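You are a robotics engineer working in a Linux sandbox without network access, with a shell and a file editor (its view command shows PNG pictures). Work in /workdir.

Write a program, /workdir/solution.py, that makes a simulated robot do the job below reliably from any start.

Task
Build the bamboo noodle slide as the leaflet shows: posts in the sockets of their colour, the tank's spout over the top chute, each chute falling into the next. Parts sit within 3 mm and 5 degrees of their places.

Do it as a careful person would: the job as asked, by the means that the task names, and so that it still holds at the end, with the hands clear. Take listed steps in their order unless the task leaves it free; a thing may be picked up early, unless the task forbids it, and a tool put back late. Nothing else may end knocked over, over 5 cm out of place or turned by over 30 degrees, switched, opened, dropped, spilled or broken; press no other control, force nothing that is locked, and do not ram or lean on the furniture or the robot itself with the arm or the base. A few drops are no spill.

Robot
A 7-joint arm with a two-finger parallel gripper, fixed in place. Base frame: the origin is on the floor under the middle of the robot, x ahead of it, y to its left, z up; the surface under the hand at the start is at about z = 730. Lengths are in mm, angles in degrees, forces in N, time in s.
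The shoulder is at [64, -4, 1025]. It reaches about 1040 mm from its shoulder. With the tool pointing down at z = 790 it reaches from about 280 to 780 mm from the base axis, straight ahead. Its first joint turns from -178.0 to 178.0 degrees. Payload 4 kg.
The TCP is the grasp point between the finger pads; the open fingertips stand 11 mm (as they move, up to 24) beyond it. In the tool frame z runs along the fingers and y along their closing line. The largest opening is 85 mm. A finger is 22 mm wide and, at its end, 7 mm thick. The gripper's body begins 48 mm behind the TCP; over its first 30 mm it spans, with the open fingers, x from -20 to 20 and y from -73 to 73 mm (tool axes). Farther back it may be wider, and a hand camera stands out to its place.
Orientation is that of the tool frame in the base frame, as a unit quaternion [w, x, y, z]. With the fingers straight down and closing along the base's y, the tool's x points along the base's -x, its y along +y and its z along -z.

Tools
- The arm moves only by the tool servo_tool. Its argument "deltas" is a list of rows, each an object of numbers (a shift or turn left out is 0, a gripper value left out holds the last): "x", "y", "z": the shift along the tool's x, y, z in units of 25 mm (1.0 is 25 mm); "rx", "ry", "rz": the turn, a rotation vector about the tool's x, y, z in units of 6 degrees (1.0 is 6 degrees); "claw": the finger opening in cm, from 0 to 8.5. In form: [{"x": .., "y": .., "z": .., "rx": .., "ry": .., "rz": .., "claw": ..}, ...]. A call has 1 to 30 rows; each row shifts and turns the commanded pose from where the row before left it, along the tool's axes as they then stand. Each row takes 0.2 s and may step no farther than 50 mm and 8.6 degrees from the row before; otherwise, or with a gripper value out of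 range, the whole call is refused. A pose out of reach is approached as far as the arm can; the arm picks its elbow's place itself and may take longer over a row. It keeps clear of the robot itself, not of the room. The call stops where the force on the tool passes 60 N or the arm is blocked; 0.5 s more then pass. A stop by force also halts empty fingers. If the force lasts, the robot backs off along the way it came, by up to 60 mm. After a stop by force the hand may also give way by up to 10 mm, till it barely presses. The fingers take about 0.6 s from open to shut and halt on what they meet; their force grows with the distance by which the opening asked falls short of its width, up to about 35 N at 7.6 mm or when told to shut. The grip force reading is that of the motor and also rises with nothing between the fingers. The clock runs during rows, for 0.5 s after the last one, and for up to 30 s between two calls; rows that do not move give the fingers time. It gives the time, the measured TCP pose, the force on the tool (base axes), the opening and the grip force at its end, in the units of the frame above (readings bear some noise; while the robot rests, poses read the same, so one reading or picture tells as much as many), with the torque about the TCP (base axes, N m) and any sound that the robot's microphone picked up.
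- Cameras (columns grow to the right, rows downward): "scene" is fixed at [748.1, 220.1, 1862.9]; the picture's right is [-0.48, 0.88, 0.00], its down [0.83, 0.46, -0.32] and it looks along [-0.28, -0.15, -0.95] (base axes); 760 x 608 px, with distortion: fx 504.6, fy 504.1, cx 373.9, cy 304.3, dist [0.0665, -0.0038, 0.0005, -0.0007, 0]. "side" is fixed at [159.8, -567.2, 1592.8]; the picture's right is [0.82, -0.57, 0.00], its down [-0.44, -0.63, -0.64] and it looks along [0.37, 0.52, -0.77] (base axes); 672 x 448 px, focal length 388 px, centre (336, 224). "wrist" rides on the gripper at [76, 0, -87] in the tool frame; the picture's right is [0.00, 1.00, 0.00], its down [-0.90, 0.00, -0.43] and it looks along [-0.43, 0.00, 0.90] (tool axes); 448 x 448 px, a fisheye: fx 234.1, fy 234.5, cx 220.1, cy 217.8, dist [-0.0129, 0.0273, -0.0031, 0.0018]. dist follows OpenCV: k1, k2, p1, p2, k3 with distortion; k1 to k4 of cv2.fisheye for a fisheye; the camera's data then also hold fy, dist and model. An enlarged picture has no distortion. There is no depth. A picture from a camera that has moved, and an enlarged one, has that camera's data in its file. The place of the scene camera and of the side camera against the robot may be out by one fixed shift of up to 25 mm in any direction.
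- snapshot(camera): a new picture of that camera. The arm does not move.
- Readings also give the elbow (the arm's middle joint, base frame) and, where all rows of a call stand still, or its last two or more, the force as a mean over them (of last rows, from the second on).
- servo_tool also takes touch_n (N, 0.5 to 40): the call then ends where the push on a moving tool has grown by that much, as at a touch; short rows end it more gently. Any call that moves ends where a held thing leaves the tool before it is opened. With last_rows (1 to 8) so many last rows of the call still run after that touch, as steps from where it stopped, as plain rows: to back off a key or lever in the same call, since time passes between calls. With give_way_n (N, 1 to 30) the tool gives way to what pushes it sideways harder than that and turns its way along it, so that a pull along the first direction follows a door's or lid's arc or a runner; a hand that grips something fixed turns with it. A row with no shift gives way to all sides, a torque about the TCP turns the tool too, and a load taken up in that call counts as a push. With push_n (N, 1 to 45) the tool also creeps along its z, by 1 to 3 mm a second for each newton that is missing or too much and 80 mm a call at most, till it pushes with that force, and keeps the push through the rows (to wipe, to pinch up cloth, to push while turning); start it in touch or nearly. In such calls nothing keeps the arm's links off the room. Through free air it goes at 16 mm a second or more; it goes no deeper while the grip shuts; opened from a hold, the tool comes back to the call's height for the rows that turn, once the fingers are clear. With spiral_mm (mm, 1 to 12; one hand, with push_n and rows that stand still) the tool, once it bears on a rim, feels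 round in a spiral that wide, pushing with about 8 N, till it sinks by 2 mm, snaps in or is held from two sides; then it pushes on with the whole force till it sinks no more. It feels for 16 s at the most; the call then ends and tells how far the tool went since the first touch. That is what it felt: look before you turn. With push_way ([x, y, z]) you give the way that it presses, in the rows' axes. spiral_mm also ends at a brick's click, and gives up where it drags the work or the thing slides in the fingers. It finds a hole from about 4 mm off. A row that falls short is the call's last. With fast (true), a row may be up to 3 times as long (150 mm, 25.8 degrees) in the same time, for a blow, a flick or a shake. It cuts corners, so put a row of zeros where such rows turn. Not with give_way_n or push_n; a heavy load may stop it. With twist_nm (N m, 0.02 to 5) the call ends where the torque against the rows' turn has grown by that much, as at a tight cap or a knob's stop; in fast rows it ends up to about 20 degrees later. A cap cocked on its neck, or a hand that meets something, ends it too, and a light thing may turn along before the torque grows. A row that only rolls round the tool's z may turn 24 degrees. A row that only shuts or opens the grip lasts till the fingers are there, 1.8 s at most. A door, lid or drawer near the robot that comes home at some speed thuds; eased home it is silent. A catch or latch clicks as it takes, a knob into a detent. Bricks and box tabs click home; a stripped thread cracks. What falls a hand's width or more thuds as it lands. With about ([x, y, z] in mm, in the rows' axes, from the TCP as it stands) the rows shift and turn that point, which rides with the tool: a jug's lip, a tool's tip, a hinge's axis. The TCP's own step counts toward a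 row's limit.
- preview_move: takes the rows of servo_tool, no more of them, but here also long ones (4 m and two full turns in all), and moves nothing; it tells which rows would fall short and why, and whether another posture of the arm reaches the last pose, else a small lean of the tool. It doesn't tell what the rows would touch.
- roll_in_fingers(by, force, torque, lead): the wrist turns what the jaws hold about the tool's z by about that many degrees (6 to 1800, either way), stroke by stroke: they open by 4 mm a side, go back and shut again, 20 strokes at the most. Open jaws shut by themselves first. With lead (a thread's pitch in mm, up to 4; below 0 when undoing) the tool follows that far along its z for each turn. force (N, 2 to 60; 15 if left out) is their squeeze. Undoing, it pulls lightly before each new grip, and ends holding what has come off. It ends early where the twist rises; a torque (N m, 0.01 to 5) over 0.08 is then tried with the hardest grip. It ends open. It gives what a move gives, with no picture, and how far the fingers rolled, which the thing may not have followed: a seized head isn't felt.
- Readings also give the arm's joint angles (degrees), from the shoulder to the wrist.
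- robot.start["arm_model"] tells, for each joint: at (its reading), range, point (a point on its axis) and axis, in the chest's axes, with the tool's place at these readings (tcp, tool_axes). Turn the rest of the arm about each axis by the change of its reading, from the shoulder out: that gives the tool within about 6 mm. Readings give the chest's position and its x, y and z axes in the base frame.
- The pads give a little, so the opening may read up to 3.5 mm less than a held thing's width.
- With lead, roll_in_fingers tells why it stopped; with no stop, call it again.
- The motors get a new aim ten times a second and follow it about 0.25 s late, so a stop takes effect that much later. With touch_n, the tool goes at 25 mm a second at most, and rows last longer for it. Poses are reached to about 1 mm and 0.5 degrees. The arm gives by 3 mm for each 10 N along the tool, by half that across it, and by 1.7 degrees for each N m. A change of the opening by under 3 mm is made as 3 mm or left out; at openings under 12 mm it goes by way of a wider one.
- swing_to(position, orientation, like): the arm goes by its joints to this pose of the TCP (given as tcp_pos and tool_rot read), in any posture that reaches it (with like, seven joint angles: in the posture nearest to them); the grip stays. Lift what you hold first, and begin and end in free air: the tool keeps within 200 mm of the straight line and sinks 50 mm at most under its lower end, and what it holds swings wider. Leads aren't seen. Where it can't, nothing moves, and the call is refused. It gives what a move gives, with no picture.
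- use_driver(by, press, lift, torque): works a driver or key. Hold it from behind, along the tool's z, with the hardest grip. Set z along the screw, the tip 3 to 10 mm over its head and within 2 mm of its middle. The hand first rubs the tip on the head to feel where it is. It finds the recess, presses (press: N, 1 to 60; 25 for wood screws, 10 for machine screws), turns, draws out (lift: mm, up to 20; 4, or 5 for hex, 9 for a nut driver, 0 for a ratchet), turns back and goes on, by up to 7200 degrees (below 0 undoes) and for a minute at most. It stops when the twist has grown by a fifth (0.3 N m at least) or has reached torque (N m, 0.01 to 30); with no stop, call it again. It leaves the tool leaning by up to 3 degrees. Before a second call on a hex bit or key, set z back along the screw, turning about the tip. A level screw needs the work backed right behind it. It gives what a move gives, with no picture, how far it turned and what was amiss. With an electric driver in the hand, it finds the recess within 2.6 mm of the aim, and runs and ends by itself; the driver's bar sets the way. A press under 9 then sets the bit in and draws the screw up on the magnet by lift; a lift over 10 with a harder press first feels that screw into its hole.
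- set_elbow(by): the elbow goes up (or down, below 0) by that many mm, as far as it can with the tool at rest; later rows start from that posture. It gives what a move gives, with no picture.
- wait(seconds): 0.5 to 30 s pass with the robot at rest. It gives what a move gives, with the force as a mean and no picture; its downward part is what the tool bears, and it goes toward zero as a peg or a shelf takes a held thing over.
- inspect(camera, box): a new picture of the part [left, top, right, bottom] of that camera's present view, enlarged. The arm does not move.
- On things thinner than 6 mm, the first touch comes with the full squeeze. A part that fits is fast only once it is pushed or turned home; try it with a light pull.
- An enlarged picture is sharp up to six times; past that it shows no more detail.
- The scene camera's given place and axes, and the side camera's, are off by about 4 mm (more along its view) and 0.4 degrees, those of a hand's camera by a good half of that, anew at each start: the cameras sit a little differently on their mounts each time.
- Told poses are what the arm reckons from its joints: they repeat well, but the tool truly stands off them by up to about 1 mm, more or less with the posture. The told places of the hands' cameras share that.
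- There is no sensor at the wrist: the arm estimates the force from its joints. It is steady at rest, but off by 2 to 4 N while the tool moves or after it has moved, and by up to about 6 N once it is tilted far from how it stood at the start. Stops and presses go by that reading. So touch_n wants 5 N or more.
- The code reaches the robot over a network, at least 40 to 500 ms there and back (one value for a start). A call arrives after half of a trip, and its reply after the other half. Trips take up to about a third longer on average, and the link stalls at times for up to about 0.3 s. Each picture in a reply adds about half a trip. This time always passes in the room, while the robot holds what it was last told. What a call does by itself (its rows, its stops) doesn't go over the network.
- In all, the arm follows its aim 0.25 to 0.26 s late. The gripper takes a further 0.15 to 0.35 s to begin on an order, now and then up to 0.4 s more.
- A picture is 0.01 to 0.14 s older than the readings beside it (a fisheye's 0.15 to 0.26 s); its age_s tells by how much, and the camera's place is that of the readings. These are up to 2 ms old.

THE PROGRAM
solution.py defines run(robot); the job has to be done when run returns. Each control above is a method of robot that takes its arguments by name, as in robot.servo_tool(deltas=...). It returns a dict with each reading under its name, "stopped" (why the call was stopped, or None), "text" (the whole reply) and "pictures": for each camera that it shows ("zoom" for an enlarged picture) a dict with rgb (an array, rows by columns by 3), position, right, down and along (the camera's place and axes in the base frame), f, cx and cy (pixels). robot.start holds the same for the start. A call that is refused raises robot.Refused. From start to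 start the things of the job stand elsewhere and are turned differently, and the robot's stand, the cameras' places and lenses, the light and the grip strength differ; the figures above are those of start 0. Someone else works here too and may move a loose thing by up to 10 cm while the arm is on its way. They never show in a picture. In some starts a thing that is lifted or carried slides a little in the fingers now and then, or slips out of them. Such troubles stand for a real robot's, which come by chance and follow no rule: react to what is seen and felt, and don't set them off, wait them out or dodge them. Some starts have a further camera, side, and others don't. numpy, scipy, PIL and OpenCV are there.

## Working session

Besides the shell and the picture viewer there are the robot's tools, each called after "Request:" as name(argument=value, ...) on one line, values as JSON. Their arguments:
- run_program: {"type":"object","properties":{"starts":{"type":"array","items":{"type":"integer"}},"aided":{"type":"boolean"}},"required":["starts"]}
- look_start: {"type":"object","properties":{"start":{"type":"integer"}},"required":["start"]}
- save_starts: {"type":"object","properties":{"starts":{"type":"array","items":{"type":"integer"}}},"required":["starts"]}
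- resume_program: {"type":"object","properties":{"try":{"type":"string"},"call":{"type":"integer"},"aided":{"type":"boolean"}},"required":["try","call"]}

Start 0 reads:
clock: 0.0
tcp_pos: [379.8, 321.1, 1019.3]
tool_rot: [0.003, -0.001, 1.0, 0.0]
force: [0.0, 0.0, 0.0]
wrist_torque: [0.0, 0.0, 0.0]
finger_gap: 85.2
grip_force: 0.0
joint angles: [43.0, 21.1, -2.9, 85.4, 1.3, 73.4, 134.0]
elbow: [174.1, 99.0, 1418.1]
chest position: [-0.0, 0.1, 1024.7]
chest axes: [[1.0, -0.0002, 0.0], [0.0002, 1.0, 0.0], [0.0, 0.0, 1.0]]
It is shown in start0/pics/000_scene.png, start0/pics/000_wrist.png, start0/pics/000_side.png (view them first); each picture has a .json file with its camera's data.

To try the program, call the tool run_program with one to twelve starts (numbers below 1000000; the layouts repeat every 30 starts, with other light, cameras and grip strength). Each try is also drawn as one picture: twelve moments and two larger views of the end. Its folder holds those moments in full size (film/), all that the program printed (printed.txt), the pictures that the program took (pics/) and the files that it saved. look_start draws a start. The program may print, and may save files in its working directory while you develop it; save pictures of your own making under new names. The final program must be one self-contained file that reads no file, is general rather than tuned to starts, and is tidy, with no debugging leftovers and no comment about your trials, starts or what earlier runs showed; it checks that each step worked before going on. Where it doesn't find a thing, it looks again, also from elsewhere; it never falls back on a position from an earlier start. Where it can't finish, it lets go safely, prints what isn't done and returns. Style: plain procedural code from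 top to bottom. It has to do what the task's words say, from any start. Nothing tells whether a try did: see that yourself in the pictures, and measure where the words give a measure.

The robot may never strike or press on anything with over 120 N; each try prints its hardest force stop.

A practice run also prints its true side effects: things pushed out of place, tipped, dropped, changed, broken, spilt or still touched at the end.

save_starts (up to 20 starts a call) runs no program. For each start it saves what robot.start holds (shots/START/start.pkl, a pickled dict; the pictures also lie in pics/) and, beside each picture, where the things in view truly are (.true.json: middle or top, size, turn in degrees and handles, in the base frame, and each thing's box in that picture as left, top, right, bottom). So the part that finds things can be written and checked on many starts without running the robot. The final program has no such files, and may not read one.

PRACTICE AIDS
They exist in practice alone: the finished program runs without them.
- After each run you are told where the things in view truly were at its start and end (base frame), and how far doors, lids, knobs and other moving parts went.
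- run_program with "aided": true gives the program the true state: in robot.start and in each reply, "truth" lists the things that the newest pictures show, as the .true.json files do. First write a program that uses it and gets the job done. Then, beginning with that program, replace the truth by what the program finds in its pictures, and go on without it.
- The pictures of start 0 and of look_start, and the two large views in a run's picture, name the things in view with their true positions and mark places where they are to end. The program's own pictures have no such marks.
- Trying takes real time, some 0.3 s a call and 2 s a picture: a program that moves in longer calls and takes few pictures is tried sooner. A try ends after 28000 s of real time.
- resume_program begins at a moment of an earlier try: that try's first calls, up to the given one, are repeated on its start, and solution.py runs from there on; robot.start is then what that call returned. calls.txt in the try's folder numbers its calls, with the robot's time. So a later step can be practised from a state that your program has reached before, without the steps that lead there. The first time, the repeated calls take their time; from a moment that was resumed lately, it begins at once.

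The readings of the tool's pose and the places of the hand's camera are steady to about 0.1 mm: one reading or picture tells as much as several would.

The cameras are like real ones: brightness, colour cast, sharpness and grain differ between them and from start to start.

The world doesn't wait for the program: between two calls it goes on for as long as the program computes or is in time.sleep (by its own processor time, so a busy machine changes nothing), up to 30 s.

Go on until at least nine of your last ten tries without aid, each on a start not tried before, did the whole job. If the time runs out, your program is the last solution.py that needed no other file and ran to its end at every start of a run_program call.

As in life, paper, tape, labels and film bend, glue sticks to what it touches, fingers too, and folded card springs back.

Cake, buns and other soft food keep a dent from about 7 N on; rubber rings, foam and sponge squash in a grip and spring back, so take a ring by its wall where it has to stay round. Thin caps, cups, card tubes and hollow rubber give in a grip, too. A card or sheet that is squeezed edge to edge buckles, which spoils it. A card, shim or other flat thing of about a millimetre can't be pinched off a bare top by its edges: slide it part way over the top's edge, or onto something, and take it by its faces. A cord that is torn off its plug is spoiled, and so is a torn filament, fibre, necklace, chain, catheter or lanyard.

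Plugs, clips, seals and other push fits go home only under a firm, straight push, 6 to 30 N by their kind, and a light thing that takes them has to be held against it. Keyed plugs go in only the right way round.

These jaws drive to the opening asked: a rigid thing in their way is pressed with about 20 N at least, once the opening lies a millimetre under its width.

```bash
cd /workdir; ls -laR . | head -50; cat start0/pics/*.json; nproc; python3 -V; pip list 2>/dev/null
```

```text
.:
total 16
drwxr-xr-x  4 agent agent 4096 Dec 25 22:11 .
drwxr-xr-x 22 root  root  4096 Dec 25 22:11 ..
drwxr-xr-x  2 agent agent 4096 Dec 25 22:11 pics
drwxr-xr-x  3 agent agent 4096 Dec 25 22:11 start0

./pics:
total 8
drwxr-xr-x 2 agent agent 4096 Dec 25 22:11 .
drwxr-xr-x 4 agent agent 4096 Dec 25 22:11 ..

./start0:
total 12
drwxr-xr-x 3 agent agent 4096 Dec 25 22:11 .
drwxr-xr-x 4 agent agent 4096 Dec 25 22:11 ..
drwxr-xr-x 2 agent agent 4096 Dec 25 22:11 pics

./start0/pics:
total 1488
drwxr-xr-x 2 agent agent   4096 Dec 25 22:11 .
drwxr-xr-x 3 agent agent   4096 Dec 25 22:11 ..
-rw-r--r-- 1 agent agent    274 Jan  1  1970 000_scene.json
-rw-r--r-- 1 agent agent 763007 Jan  1  1970 000_scene.png
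-rw-r--r-- 1 agent agent    196 Jan  1  1970 000_side.json
-rw-r--r-- 1 agent agent 452942 Jan  1  1970 000_side.png
-rw-r--r-- 1 agent agent    269 Jan  1  1970 000_wrist.json
-rw-r--r-- 1 agent agent 281477 Jan  1  1970 000_wrist.png
{"position": [748.1, 220.1, 1862.9], "right": [-0.4799, 0.8773, 0.0], "down": [0.8319, 0.455, -0.3176], "along": [-0.2786, -0.1524, -0.9482], "f": 504.6, "cx": 373.9, "cy": 304.3, "fy": 504.1, "dist": [0.0665, -0.0038, 0.0005, -0.0007, 0], "model": "radial", "age_s": 0.057}{"position": [159.8, -567.2, 1592.8], "right": [0.8185, -0.5744, 0.0], "down": [-0.4417, -0.6294, -0.6393], "along": [0.3672, 0.5233, -0.769], "f": 388.5, "cx": 336.0, "cy": 224.0, "age_s": 0.091}{"position": [303.1, 320.8, 1105.6], "right": [-0.0025, 1.0, 0.001], "down": [0.9007, 0.0018, 0.4343], "along": [0.4343, 0.0019, -0.9007], "f": 234.1, "cx": 220.1, "cy": 217.8, "fy": 234.5, "dist": [-0.0129, 0.0273, -0.0031, 0.0018], "model": "fisheye", "age_s": 0.195}2
Python 3.13.15
```

View /workdir/start0/pics/000_scene.png

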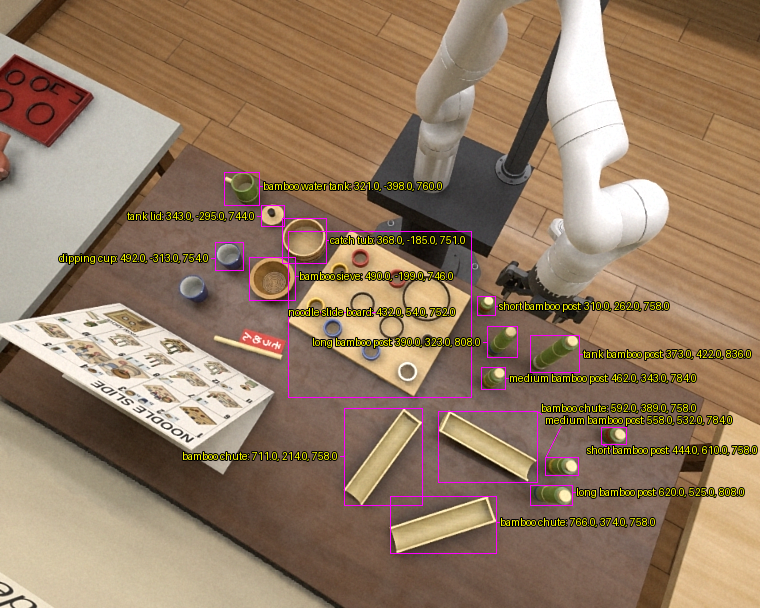

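View /workdir/start0/pics/000_wrist.png

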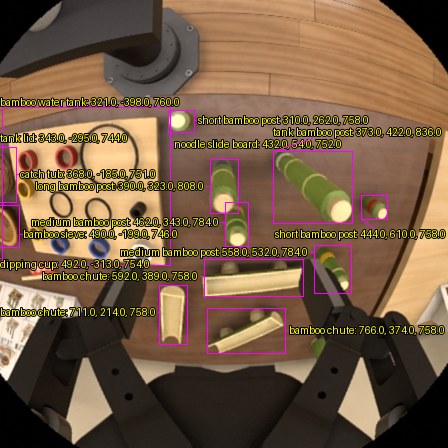

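View /workdir/start0/pics/000_side.png

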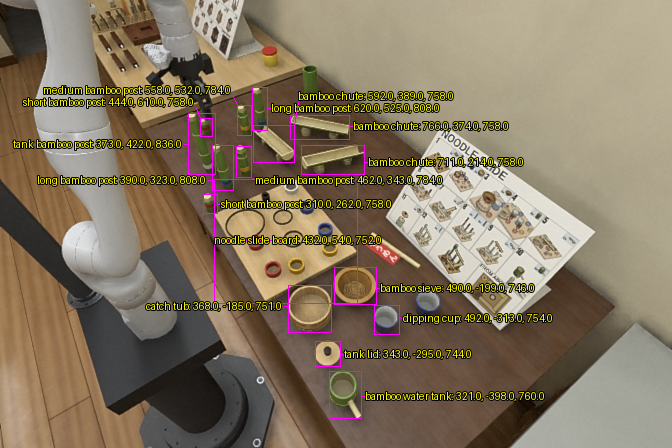

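Request:
save_starts(starts=[0,1,2,3,4,5,6,7,8,9,10,11,12,13,14,15,16,17,18,19])

```text
shots/0: start.pkl, pics/000_scene.true.json, pics/000_wrist.true.json, pics/000_side.true.json
shots/1: start.pkl, pics/000_scene.true.json, pics/000_wrist.true.json, pics/000_side.true.json
shots/2: start.pkl, pics/000_scene.true.json, pics/000_wrist.true.json, pics/000_side.true.json
shots/3: start.pkl, pics/000_scene.true.json, pics/000_wrist.true.json, pics/000_side.true.json
shots/4: start.pkl, pics/000_scene.true.json, pics/000_wrist.true.json, pics/000_side.true.json
shots/5: start.pkl, pics/000_scene.true.json, pics/000_wrist.true.json, pics/000_side.true.json
shots/6: start.pkl, pics/000_scene.true.json, pics/000_wrist.true.json, pics/000_side.true.json
shots/7: start.pkl, pics/000_scene.true.json, pics/000_wrist.true.json, pics/000_side.true.json
shots/8: start.pkl, pics/000_scene.true.json, pics/000_wrist.true.json, pics/000_side.true.json
shots/9: start.pkl, pics/000_scene.true.json, pics/000_wrist.true.json, pics/000_side.true.json
shots/10: start.pkl, pics/000_scene.true.json, pics/000_wrist.true.json, pics/000_side.true.json
shots/11: start.pkl, pics/000_scene.true.json, pics/000_wrist.true.json, pics/000_side.true.json
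shots/12: start.pkl, pics/000_scene.true.json, pics/000_wrist.true.json, pics/000_side.true.json
shots/13: start.pkl, pics/000_scene.true.json, pics/000_wrist.true.json, pics/000_side.true.json
shots/14: start.pkl, pics/000_scene.true.json, pics/000_wrist.true.json, pics/000_side.true.json
shots/15: start.pkl, pics/000_scene.true.json, pics/000_wrist.true.json, pics/000_side.true.json
shots/16: start.pkl, pics/000_scene.true.json, pics/000_wrist.true.json, pics/000_side.true.json
shots/17: start.pkl, pics/000_scene.true.json, pics/000_wrist.true.json, pics/000_side.true.json
shots/18: start.pkl, pics/000_scene.true.json, pics/000_wrist.true.json, pics/000_side.true.json
shots/19: start.pkl, pics/000_scene.true.json, pics/000_wrist.true.json, pics/000_side.true.json
```

```bash
cd /workdir; ls -R shots | head -40; cat shots/0/pics/*scene.true.json; python3 -c "
import pickle
d=pickle.load(open('shots/0/start.pkl','rb'))
for k,v in d.items():
    if k!='pictures': print(k,':',v)
for k,v in d['pictures'].items(): print(k,{a:(b if a!='rgb' else b.shape) for a,b in v.items()})
"; python3 -c "import cv2,scipy,numpy;print(cv2.__version__,scipy.__version__,numpy.__version__)"; free -g
```

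```text
shots:
0
1
10
11
12
13
14
15
16
17
18
19
2
3
4
5
6
7
8
9

shots/0:
pics
start.pkl

shots/0/pics:
000_scene.json
000_scene.png
000_scene.true.json
000_side.json
000_side.png
000_side.true.json
000_wrist.json
000_wrist.png
000_wrist.true.json

shots/1:
pics
start.pkl
{"time_s": 0.0, "things": [{"name": "noodle slide board", "centre": [432.0, 54.0, 752.0], "size": [330.0, 270.0, 44.0], "yaw": -92.0, "tilt": 0, "foot_top_z": [730.0, 774.0], "box": [288, 231, 471, 397]}, {"name": "short bamboo post", "centre": [310.0, 262.0, 758.0], "size": [30.0, 30.0, 57.0], "yaw": 85.0, "tilt": 0, "foot_top_z": [730.0, 787.0], "box": [477, 296, 495, 315]}, {"name": "short bamboo post", "centre": [444.0, 610.0, 758.0], "size": [30.0, 30.0, 57.0], "yaw": 174.0, "tilt": 0, "foot_top_z": [730.0, 787.0], "box": [601, 427, 626, 444]}, {"name": "medium bamboo post", "centre": [462.0, 343.0, 784.0], "size": [30.0, 30.0, 107.0], "yaw": -69.0, "tilt": 0, "foot_top_z": [730.0, 837.0], "box": [481, 367, 505, 389]}, {"name": "medium bamboo post", "centre": [558.0, 532.0, 784.0], "size": [30.0, 30.0, 107.0], "yaw": -162.0, "tilt": 0, "foot_top_z": [730.0, 837.0], "box": [545, 457, 578, 475]}, {"name": "long bamboo post", "centre": [390.0, 323.0, 808.0], "size": [30.0, 30.0, 157.0], "yaw": -7.0, "tilt": 0, "foot_top_z": [730.0, 887.0], "box": [487, 326, 517, 357]}, {"name": "long bamboo post", "centre": [620.0, 525.0, 808.0], "size": [30.0, 30.0, 157.0], "yaw": 1.0, "tilt": 0, "foot_top_z": [730.0, 887.0], "box": [530, 485, 572, 505]}, {"name": "tank bamboo post", "centre": [373.0, 422.0, 836.0], "size": [30.0, 30.0, 212.0], "yaw": -95.0, "tilt": 0, "foot_top_z": [730.0, 942.0], "box": [530, 335, 579, 372]}, {"name": "bamboo chute", "centre": [766.0, 374.0, 758.0], "size": [201.0, 46.0, 56.0], "yaw":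 -45.0, "tilt": 0, "foot_top_z": [730.0, 786.0], "box": [390, 496, 496, 553]}, {"name": "bamboo chute", "centre": [592.0, 389.0, 758.0], "size": [201.0, 46.0, 56.0], "yaw": 90.0, "tilt": 0, "foot_top_z": [730.0, 786.0], "box": [438, 411, 537, 482]}, {"name": "bamboo chute", "centre": [711.0, 214.0, 758.0], "size": [201.0, 46.0, 56.0], "yaw": -9.0, "tilt": 0, "foot_top_z": [730.0, 786.0], "box": [344, 408, 422, 505]}, {"name": "bamboo water tank", "centre": [321.0, -398.0, 760.0], "size": [88.0, 54.0, 60.0], "yaw": -93.0, "tilt": 0, "foot_top_z": [730.0, 790.0], "box": [224, 172, 259, 205]}, {"name": "tank lid", "centre": [343.0, -295.0, 744.0], "size": [56.0, 56.0, 28.0], "yaw": 170.0, "tilt": 0, "foot_top_z": [730.0, 758.0], "box": [261, 205, 284, 226]}, {"name": "catch tub", "centre": [368.0, -185.0, 751.0], "size": [100.0, 100.0, 42.0], "yaw": -90.0, "tilt": 0, "foot_top_z": [730.0, 772.0], "box": [282, 218, 326, 263]}, {"name": "bamboo sieve", "centre": [490.0, -199.0, 746.0], "size": [104.0, 104.0, 32.0], "yaw": -94.0, "tilt": 0, "foot_top_z": [730.0, 762.0], "box": [249, 257, 295, 300]}, {"name": "dipping cup", "centre": [492.0, -313.0, 754.0], "size": [56.0, 53.0, 48.0], "yaw": 36.0, "tilt": 0, "foot_top_z": [730.0, 778.0], "box": [215, 242, 243, 270]}]}stopped : None
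text : clock: 0.0
tcp_pos: [379.8, 321.1, 1019.3]
tool_rot: [0.003, -0.001, 1.0, 0.0]
force: [0.0, 0.0, 0.0]
wrist_torque: [0.0, 0.0, 0.0]
finger_gap: 85.2
grip_force: 0.0
joint angles: [43.0, 21.1, -2.9, 85.4, 1.3, 73.4, 134.0]
elbow: [174.1, 99.0, 1418.1]
chest position: [-0.0, 0.1, 1024.7]
chest axes: [[1.0, -0.0002, 0.0], [0.0002, 1.0, 0.0], [0.0, 0.0, 1.0]]
clock : 0.0
tcp_pos : [379.8, 321.1, 1019.3]
tool_rot : [0.003, -0.001, 1.0, 0.0]
force : [0.0, 0.0, 0.0]
wrist_torque : [0.0, 0.0, 0.0]
finger_gap : 85.2
grip_force : 0.0
joint angles : [43.0, 21.1, -2.9, 85.4, 1.3, 73.4, 134.0]
elbow : [174.1, 99.0, 1418.1]
chest position : [-0.0, 0.1, 1024.7]
chest axes : [[1.0, -0.0002, 0.0], [0.0002, 1.0, 0.0], [0.0, 0.0, 1.0]]
arm_model : {'at': [43.04, 21.05, -2.91, 85.38, 1.27, 73.38, 134.05], 'range': [[-175.0, 175.0], [-126.0, 126.0], [-175.0, 175.0], [2.0, 145.0], [-175.0, 175.0], [-117.0, 117.0], [-175.0, 175.0]], 'point': [[60.0, 0.0, -128.4], [63.7, -3.9, 0.0], [123.3, 43.0, 196.3], [173.9, 99.0, 392.8], [308.1, 247.5, 334.0], [378.5, 320.8, 304.1], [379.1, 321.0, 136.7]], 'axis': [[0.0, 0.0, 1.0], [-0.6825, 0.7309, 0.0], [-0.2626, -0.2452, -0.9332], [-0.7163, 0.6976, 0.0182], [-0.6656, -0.6908, 0.2824], [-0.7207, 0.6932, -0.003], [-0.0047, -0.0006, 1.0]], 'slides': [False, False, False, False, False, False, False], 'tcp': [379.8, 321.1, -5.4], 'tool_axes': [[-1.0, -0.0028, -0.0047], [-0.0028, 1.0, 0.0006], [0.0047, 0.0006, -1.0]]}
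scene {'position': array([ 748.1,  220.1, 1862.9]), 'right': array([-0.4799,  0.8773,  0.    ]), 'down': array([ 0.8319,  0.455 , -0.3176]), 'along': array([-0.2786, -0.1524, -0.9482]), 'f': 504.6, 'cx': 373.9, 'cy': 304.3, 'fy': 504.1, 'dist': array([ 0.0665, -0.0038,  0.0005, -0.0007,  0.    ]), 'model': 'radial', 'age_s': 0.057, 'rgb': (608, 760, 3)}
wrist {'position': array([ 303.1,  320.8, 1105.6]), 'right': array([-0.0025,  1.    ,  0.001 ]), 'down': array([0.9007, 0.0018, 0.4343]), 'along': array([ 0.4343,  0.0019, -0.9007]), 'f': 234.1, 'cx': 220.1, 'cy': 217.8, 'fy': 234.5, 'dist': array([-0.0129,  0.0273, -0.0031,  0.0018]), 'model': 'fisheye', 'age_s': 0.195, 'rgb': (448, 448, 3)}
side {'position': array([ 159.8, -567.2, 1592.8]), 'right': array([ 0.8185, -0.5744,  0.    ]), 'down': array([-0.4417, -0.6294, -0.6393]), 'along': array([ 0.3672,  0.5233, -0.769 ]), 'f': 388.5, 'cx': 336.0, 'cy': 224.0, 'age_s': 0.091, 'rgb': (448, 672, 3)}
4.12.0 1.16.1 2.3.5
               total        used        free      shared  buff/cache   available
Mem:               3           0           3           0           0           3
Swap:              0           0           0
```

```bash
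cd /workdir; cat > solution.py <<'E'
def run(robot):
    r = robot.inspect(camera="side", box=[380,125,600,335])
    print(r["text"]); print({k:v for k,v in r["pictures"]["zoom"].items() if k!="rgb"}, r["pictures"]["zoom"]["rgb"].shape)
    for b in ([410,130,510,230],[490,170,590,270],[385,180,485,280],[460,230,560,330]):
        r = robot.inspect(camera="side", box=b)
    r = robot.inspect(camera="scene", box=[0,270,280,480])
    r = robot.inspect(camera="scene", box=[280,220,480,400])
    r = robot.inspect(camera="scene", box=[170,160,340,310])
    r = robot.inspect(camera="scene", box=[330,390,550,560])
    r = robot.inspect(camera="side", box=[180,80,380,220])
    print(r.keys())
E
cat > mont.py <<'E'
import sys,cv2,numpy as np
out=sys.argv[1]; cols=int(sys.argv[2]); w=int(sys.argv[3])
ims=[cv2.imread(f) for f in sys.argv[4:]]
h=max(int(i.shape[0]*w/i.shape[1]) for i in ims)
rows=(len(ims)+cols-1)//cols
M=np.zeros((rows*h,cols*w,3),np.uint8)
for k,i in enumerate(ims):
    j=cv2.resize(i,(w,int(i.shape[0]*w/i.shape[1])),interpolation=cv2.INTER_AREA if w<i.shape[1] else cv2.INTER_CUBIC)
    cv2.putText(j,str(k),(3,15),0,0.5,(0,255,255),1)
    M[k//cols*h:k//cols*h+j.shape[0],k%cols*w:k%cols*w+w]=j
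cv2.imwrite(out,M)
E
python3 mont.py pics/m1.png 3 660 shots/{1,2,3,4,5,6}/pics/000_scene.png
```

```text
(no output)
```

Request:
run_program(starts=[0])

```text
start 0: the program ran to its end; ended at 1 s after 10 calls; force stops 0; side effects: none; picture: runs/002_start0/film.png
truly, at the start (base frame, mm): noodle slide board middle [432.0, 54.0, 752.0], turned -92.0 degrees; short bamboo post middle [310.0, 262.0, 758.0], turned 85.0 degrees; short bamboo post middle [444.0, 610.0, 758.0], turned 174.0 degrees; medium bamboo post middle [462.0, 343.0, 784.0], turned -69.0 degrees; medium bamboo post middle [558.0, 532.0, 784.0], turned -162.0 degrees; long bamboo post middle [390.0, 323.0, 808.0], turned -7.0 degrees; long bamboo post middle [620.0, 525.0, 808.0], turned 1.0 degrees; tank bamboo post middle [373.0, 422.0, 836.0], turned -95.0 degrees; bamboo chute middle [766.0, 374.0, 758.0], turned -45.0 degrees; bamboo chute middle [592.0, 389.0, 758.0], turned 90.0 degrees; bamboo chute middle [711.0, 214.0, 758.0], turned -9.0 degrees; bamboo water tank middle [321.0, -398.0, 760.0], turned -93.0 degrees; tank lid middle [343.0, -295.0, 744.0], turned 170.0 degrees; catch tub middle [368.0, -185.0, 751.0], turned -90.0 degrees; bamboo sieve middle [490.0, -199.0, 746.0], turned -94.0 degrees; dipping cup middle [492.0, -313.0, 754.0], turned 36.0 degrees
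truly, at the end (base frame, mm): noodle slide board middle [432.0, 54.0, 752.0], turned -92.0 degrees; short bamboo post middle [310.0, 262.0, 758.0], turned 85.0 degrees; short bamboo post middle [444.0, 610.0, 758.0], turned 174.0 degrees; medium bamboo post middle [462.0, 343.0, 784.0], turned -69.0 degrees; medium bamboo post middle [558.0, 532.0, 784.0], turned -162.0 degrees; long bamboo post middle [390.0, 323.0, 808.0], turned -7.0 degrees; long bamboo post middle [620.0, 525.0, 808.0], turned 1.0 degrees; tank bamboo post middle [373.0, 422.0, 836.0], turned -95.0 degrees; bamboo chute middle [766.0, 374.0, 758.0], turned -45.0 degrees; bamboo chute middle [592.0, 389.0, 758.0], turned 90.0 degrees; bamboo chute middle [711.0, 214.0, 758.0], turned -9.0 degrees; bamboo water tank middle [321.0, -398.0, 760.0], turned -93.0 degrees; tank lid middle [343.0, -295.0, 744.0], turned 170.0 degrees; catch tub middle [368.0, -185.0, 751.0], turned -90.0 degrees; bamboo sieve middle [490.0, -199.0, 746.0], turned -94.0 degrees; dipping cup middle [492.0, -313.0, 754.0], turned 36.0 degrees
2.13 times; it has an f, cx and cy of its own
{'position': array([ 159.8, -567.2, 1592.8]), 'right': array([ 0.8185, -0.5744,  0.    ]), 'down': array([-0.4417, -0.6294, -0.6393]), 'along': array([ 0.3672,  0.5233, -0.769 ]), 'f': 828.7, 'cx': 7.5, 'cy': 211.2, 'age_s': 0.114} (448, 672, 3)
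dict_keys(['stopped', 'text', '3.20 times; it has an f, cx and cy of its own', 'pictures'])
```

View /workdir/pics/m1.png

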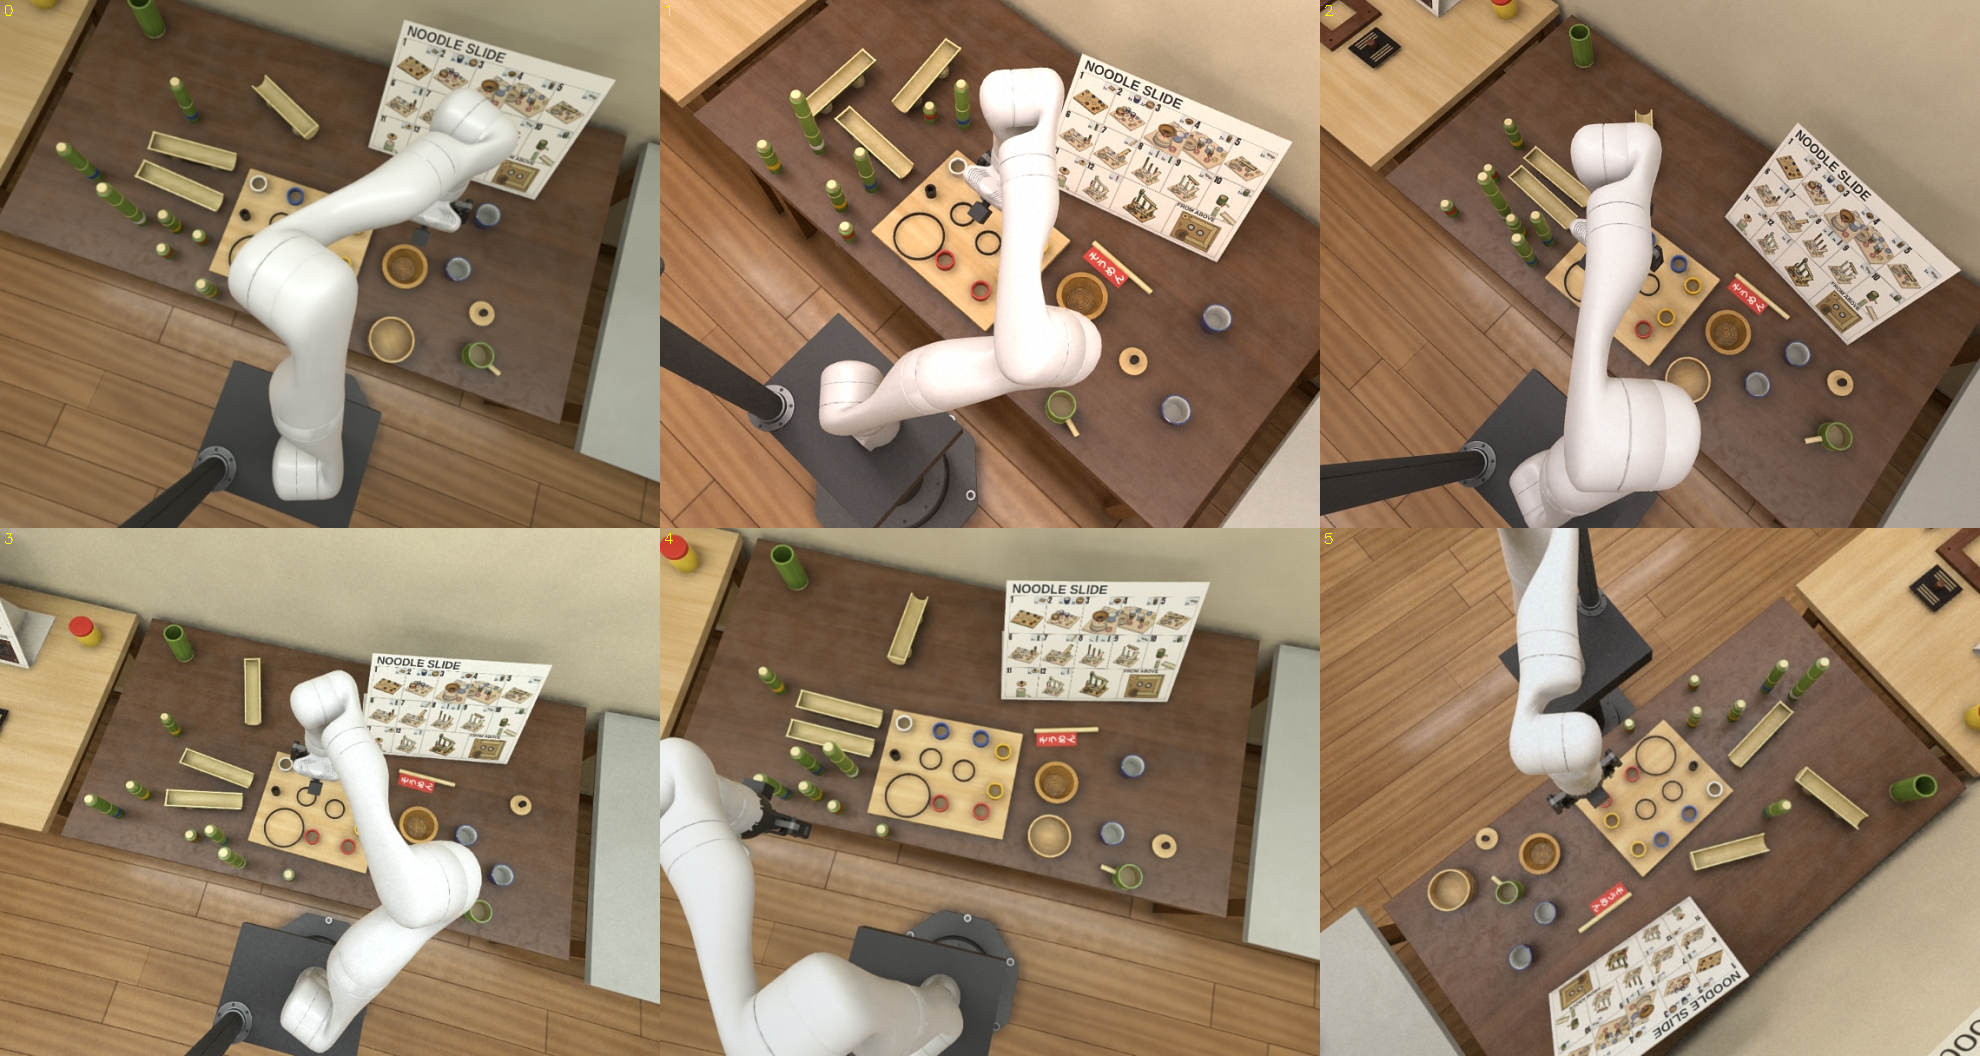

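```bash
cd /workdir; ls -R runs/002_start0; cd runs/002_start0; cat calls.txt; python3 ../../mont.py ../../pics/m1.png 2 900 pics/00[2345]*.png
```

```text
runs/002_start0:
calls.txt
film
film.png
pics
printed.txt
solution.py

runs/002_start0/film:
00_0s.png
01_0s.png
02_0s.png
03_0s.png
04_0s.png
05_0s.png
06_1s.png
07_1s.png
08_1s.png
09_1s.png
10_1s.png
11_1s.png

runs/002_start0/pics:
000_scene.json
000_scene.png
000_side.json
000_side.png
000_wrist.json
000_wrist.png
001_zoom.json
001_zoom.png
002_zoom.json
002_zoom.png
003_zoom.json
003_zoom.png
004_zoom.json
004_zoom.png
005_zoom.json
005_zoom.png
006_zoom.json
006_zoom.png
007_zoom.json
007_zoom.png
008_zoom.json
008_zoom.png
009_zoom.json
009_zoom.png
010_zoom.json
010_zoom.png
1 0.1 s inspect
2 0.2 s inspect
3 0.3 s inspect
4 0.4 s inspect
5 0.5 s inspect
6 0.7 s inspect
7 0.8 s inspect
8 0.9 s inspect
9 1.0 s inspect
10 1.2 s inspect
```

View /workdir/pics/m1.png

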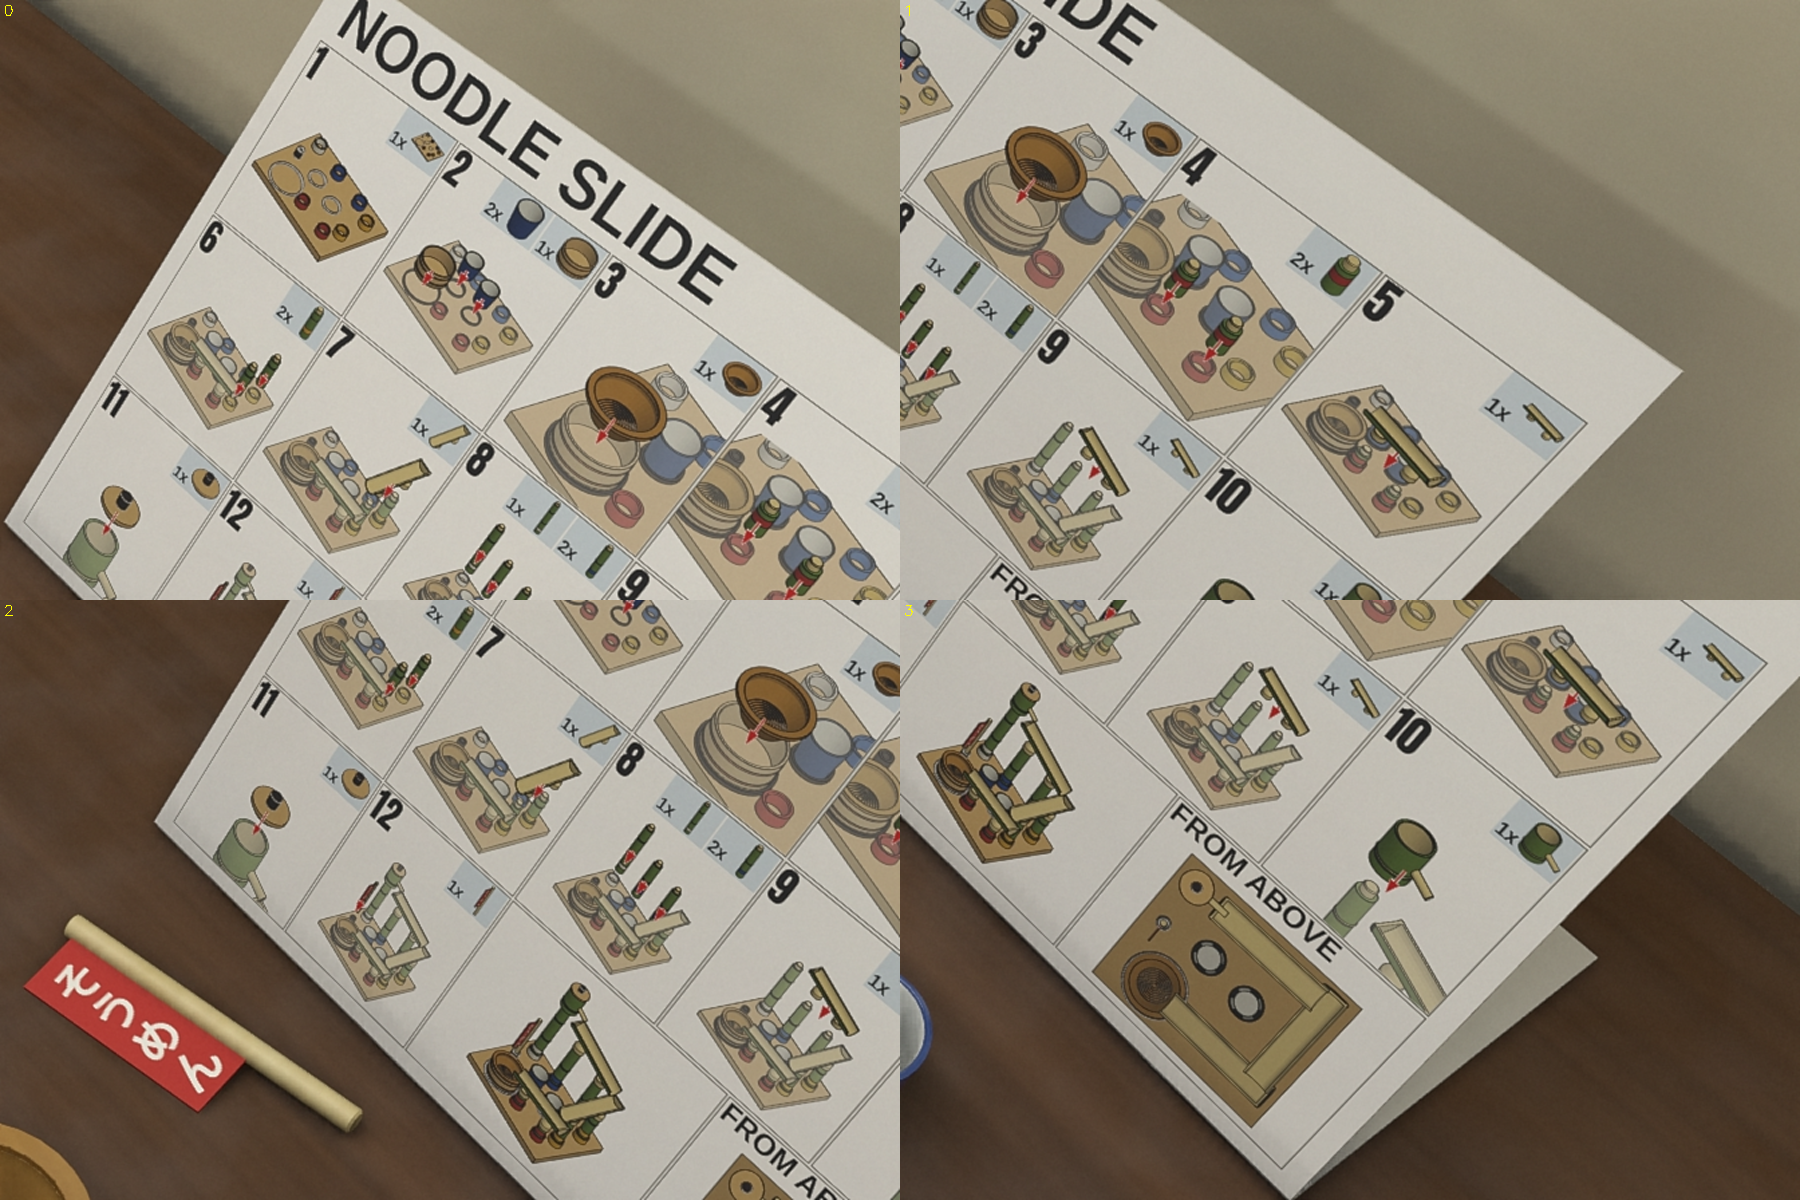

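View /workdir/runs/002_start0/film.png

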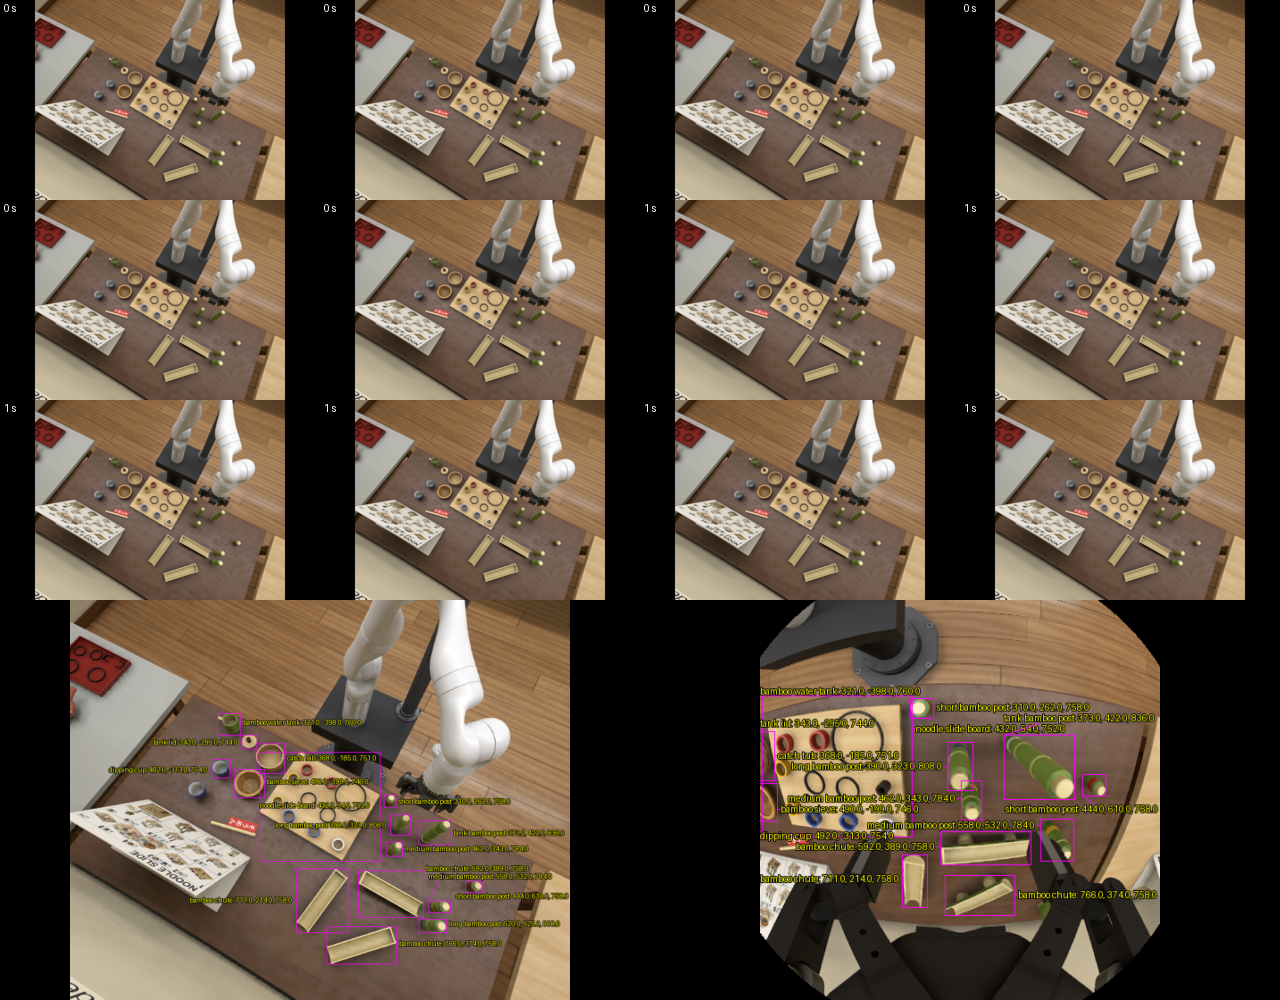

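```bash
cd /workdir/runs/002_start0; python3 ../../mont.py ../../pics/m1.png 2 900 pics/00[789]*.png pics/010*.png
```

```text
(no output)
```

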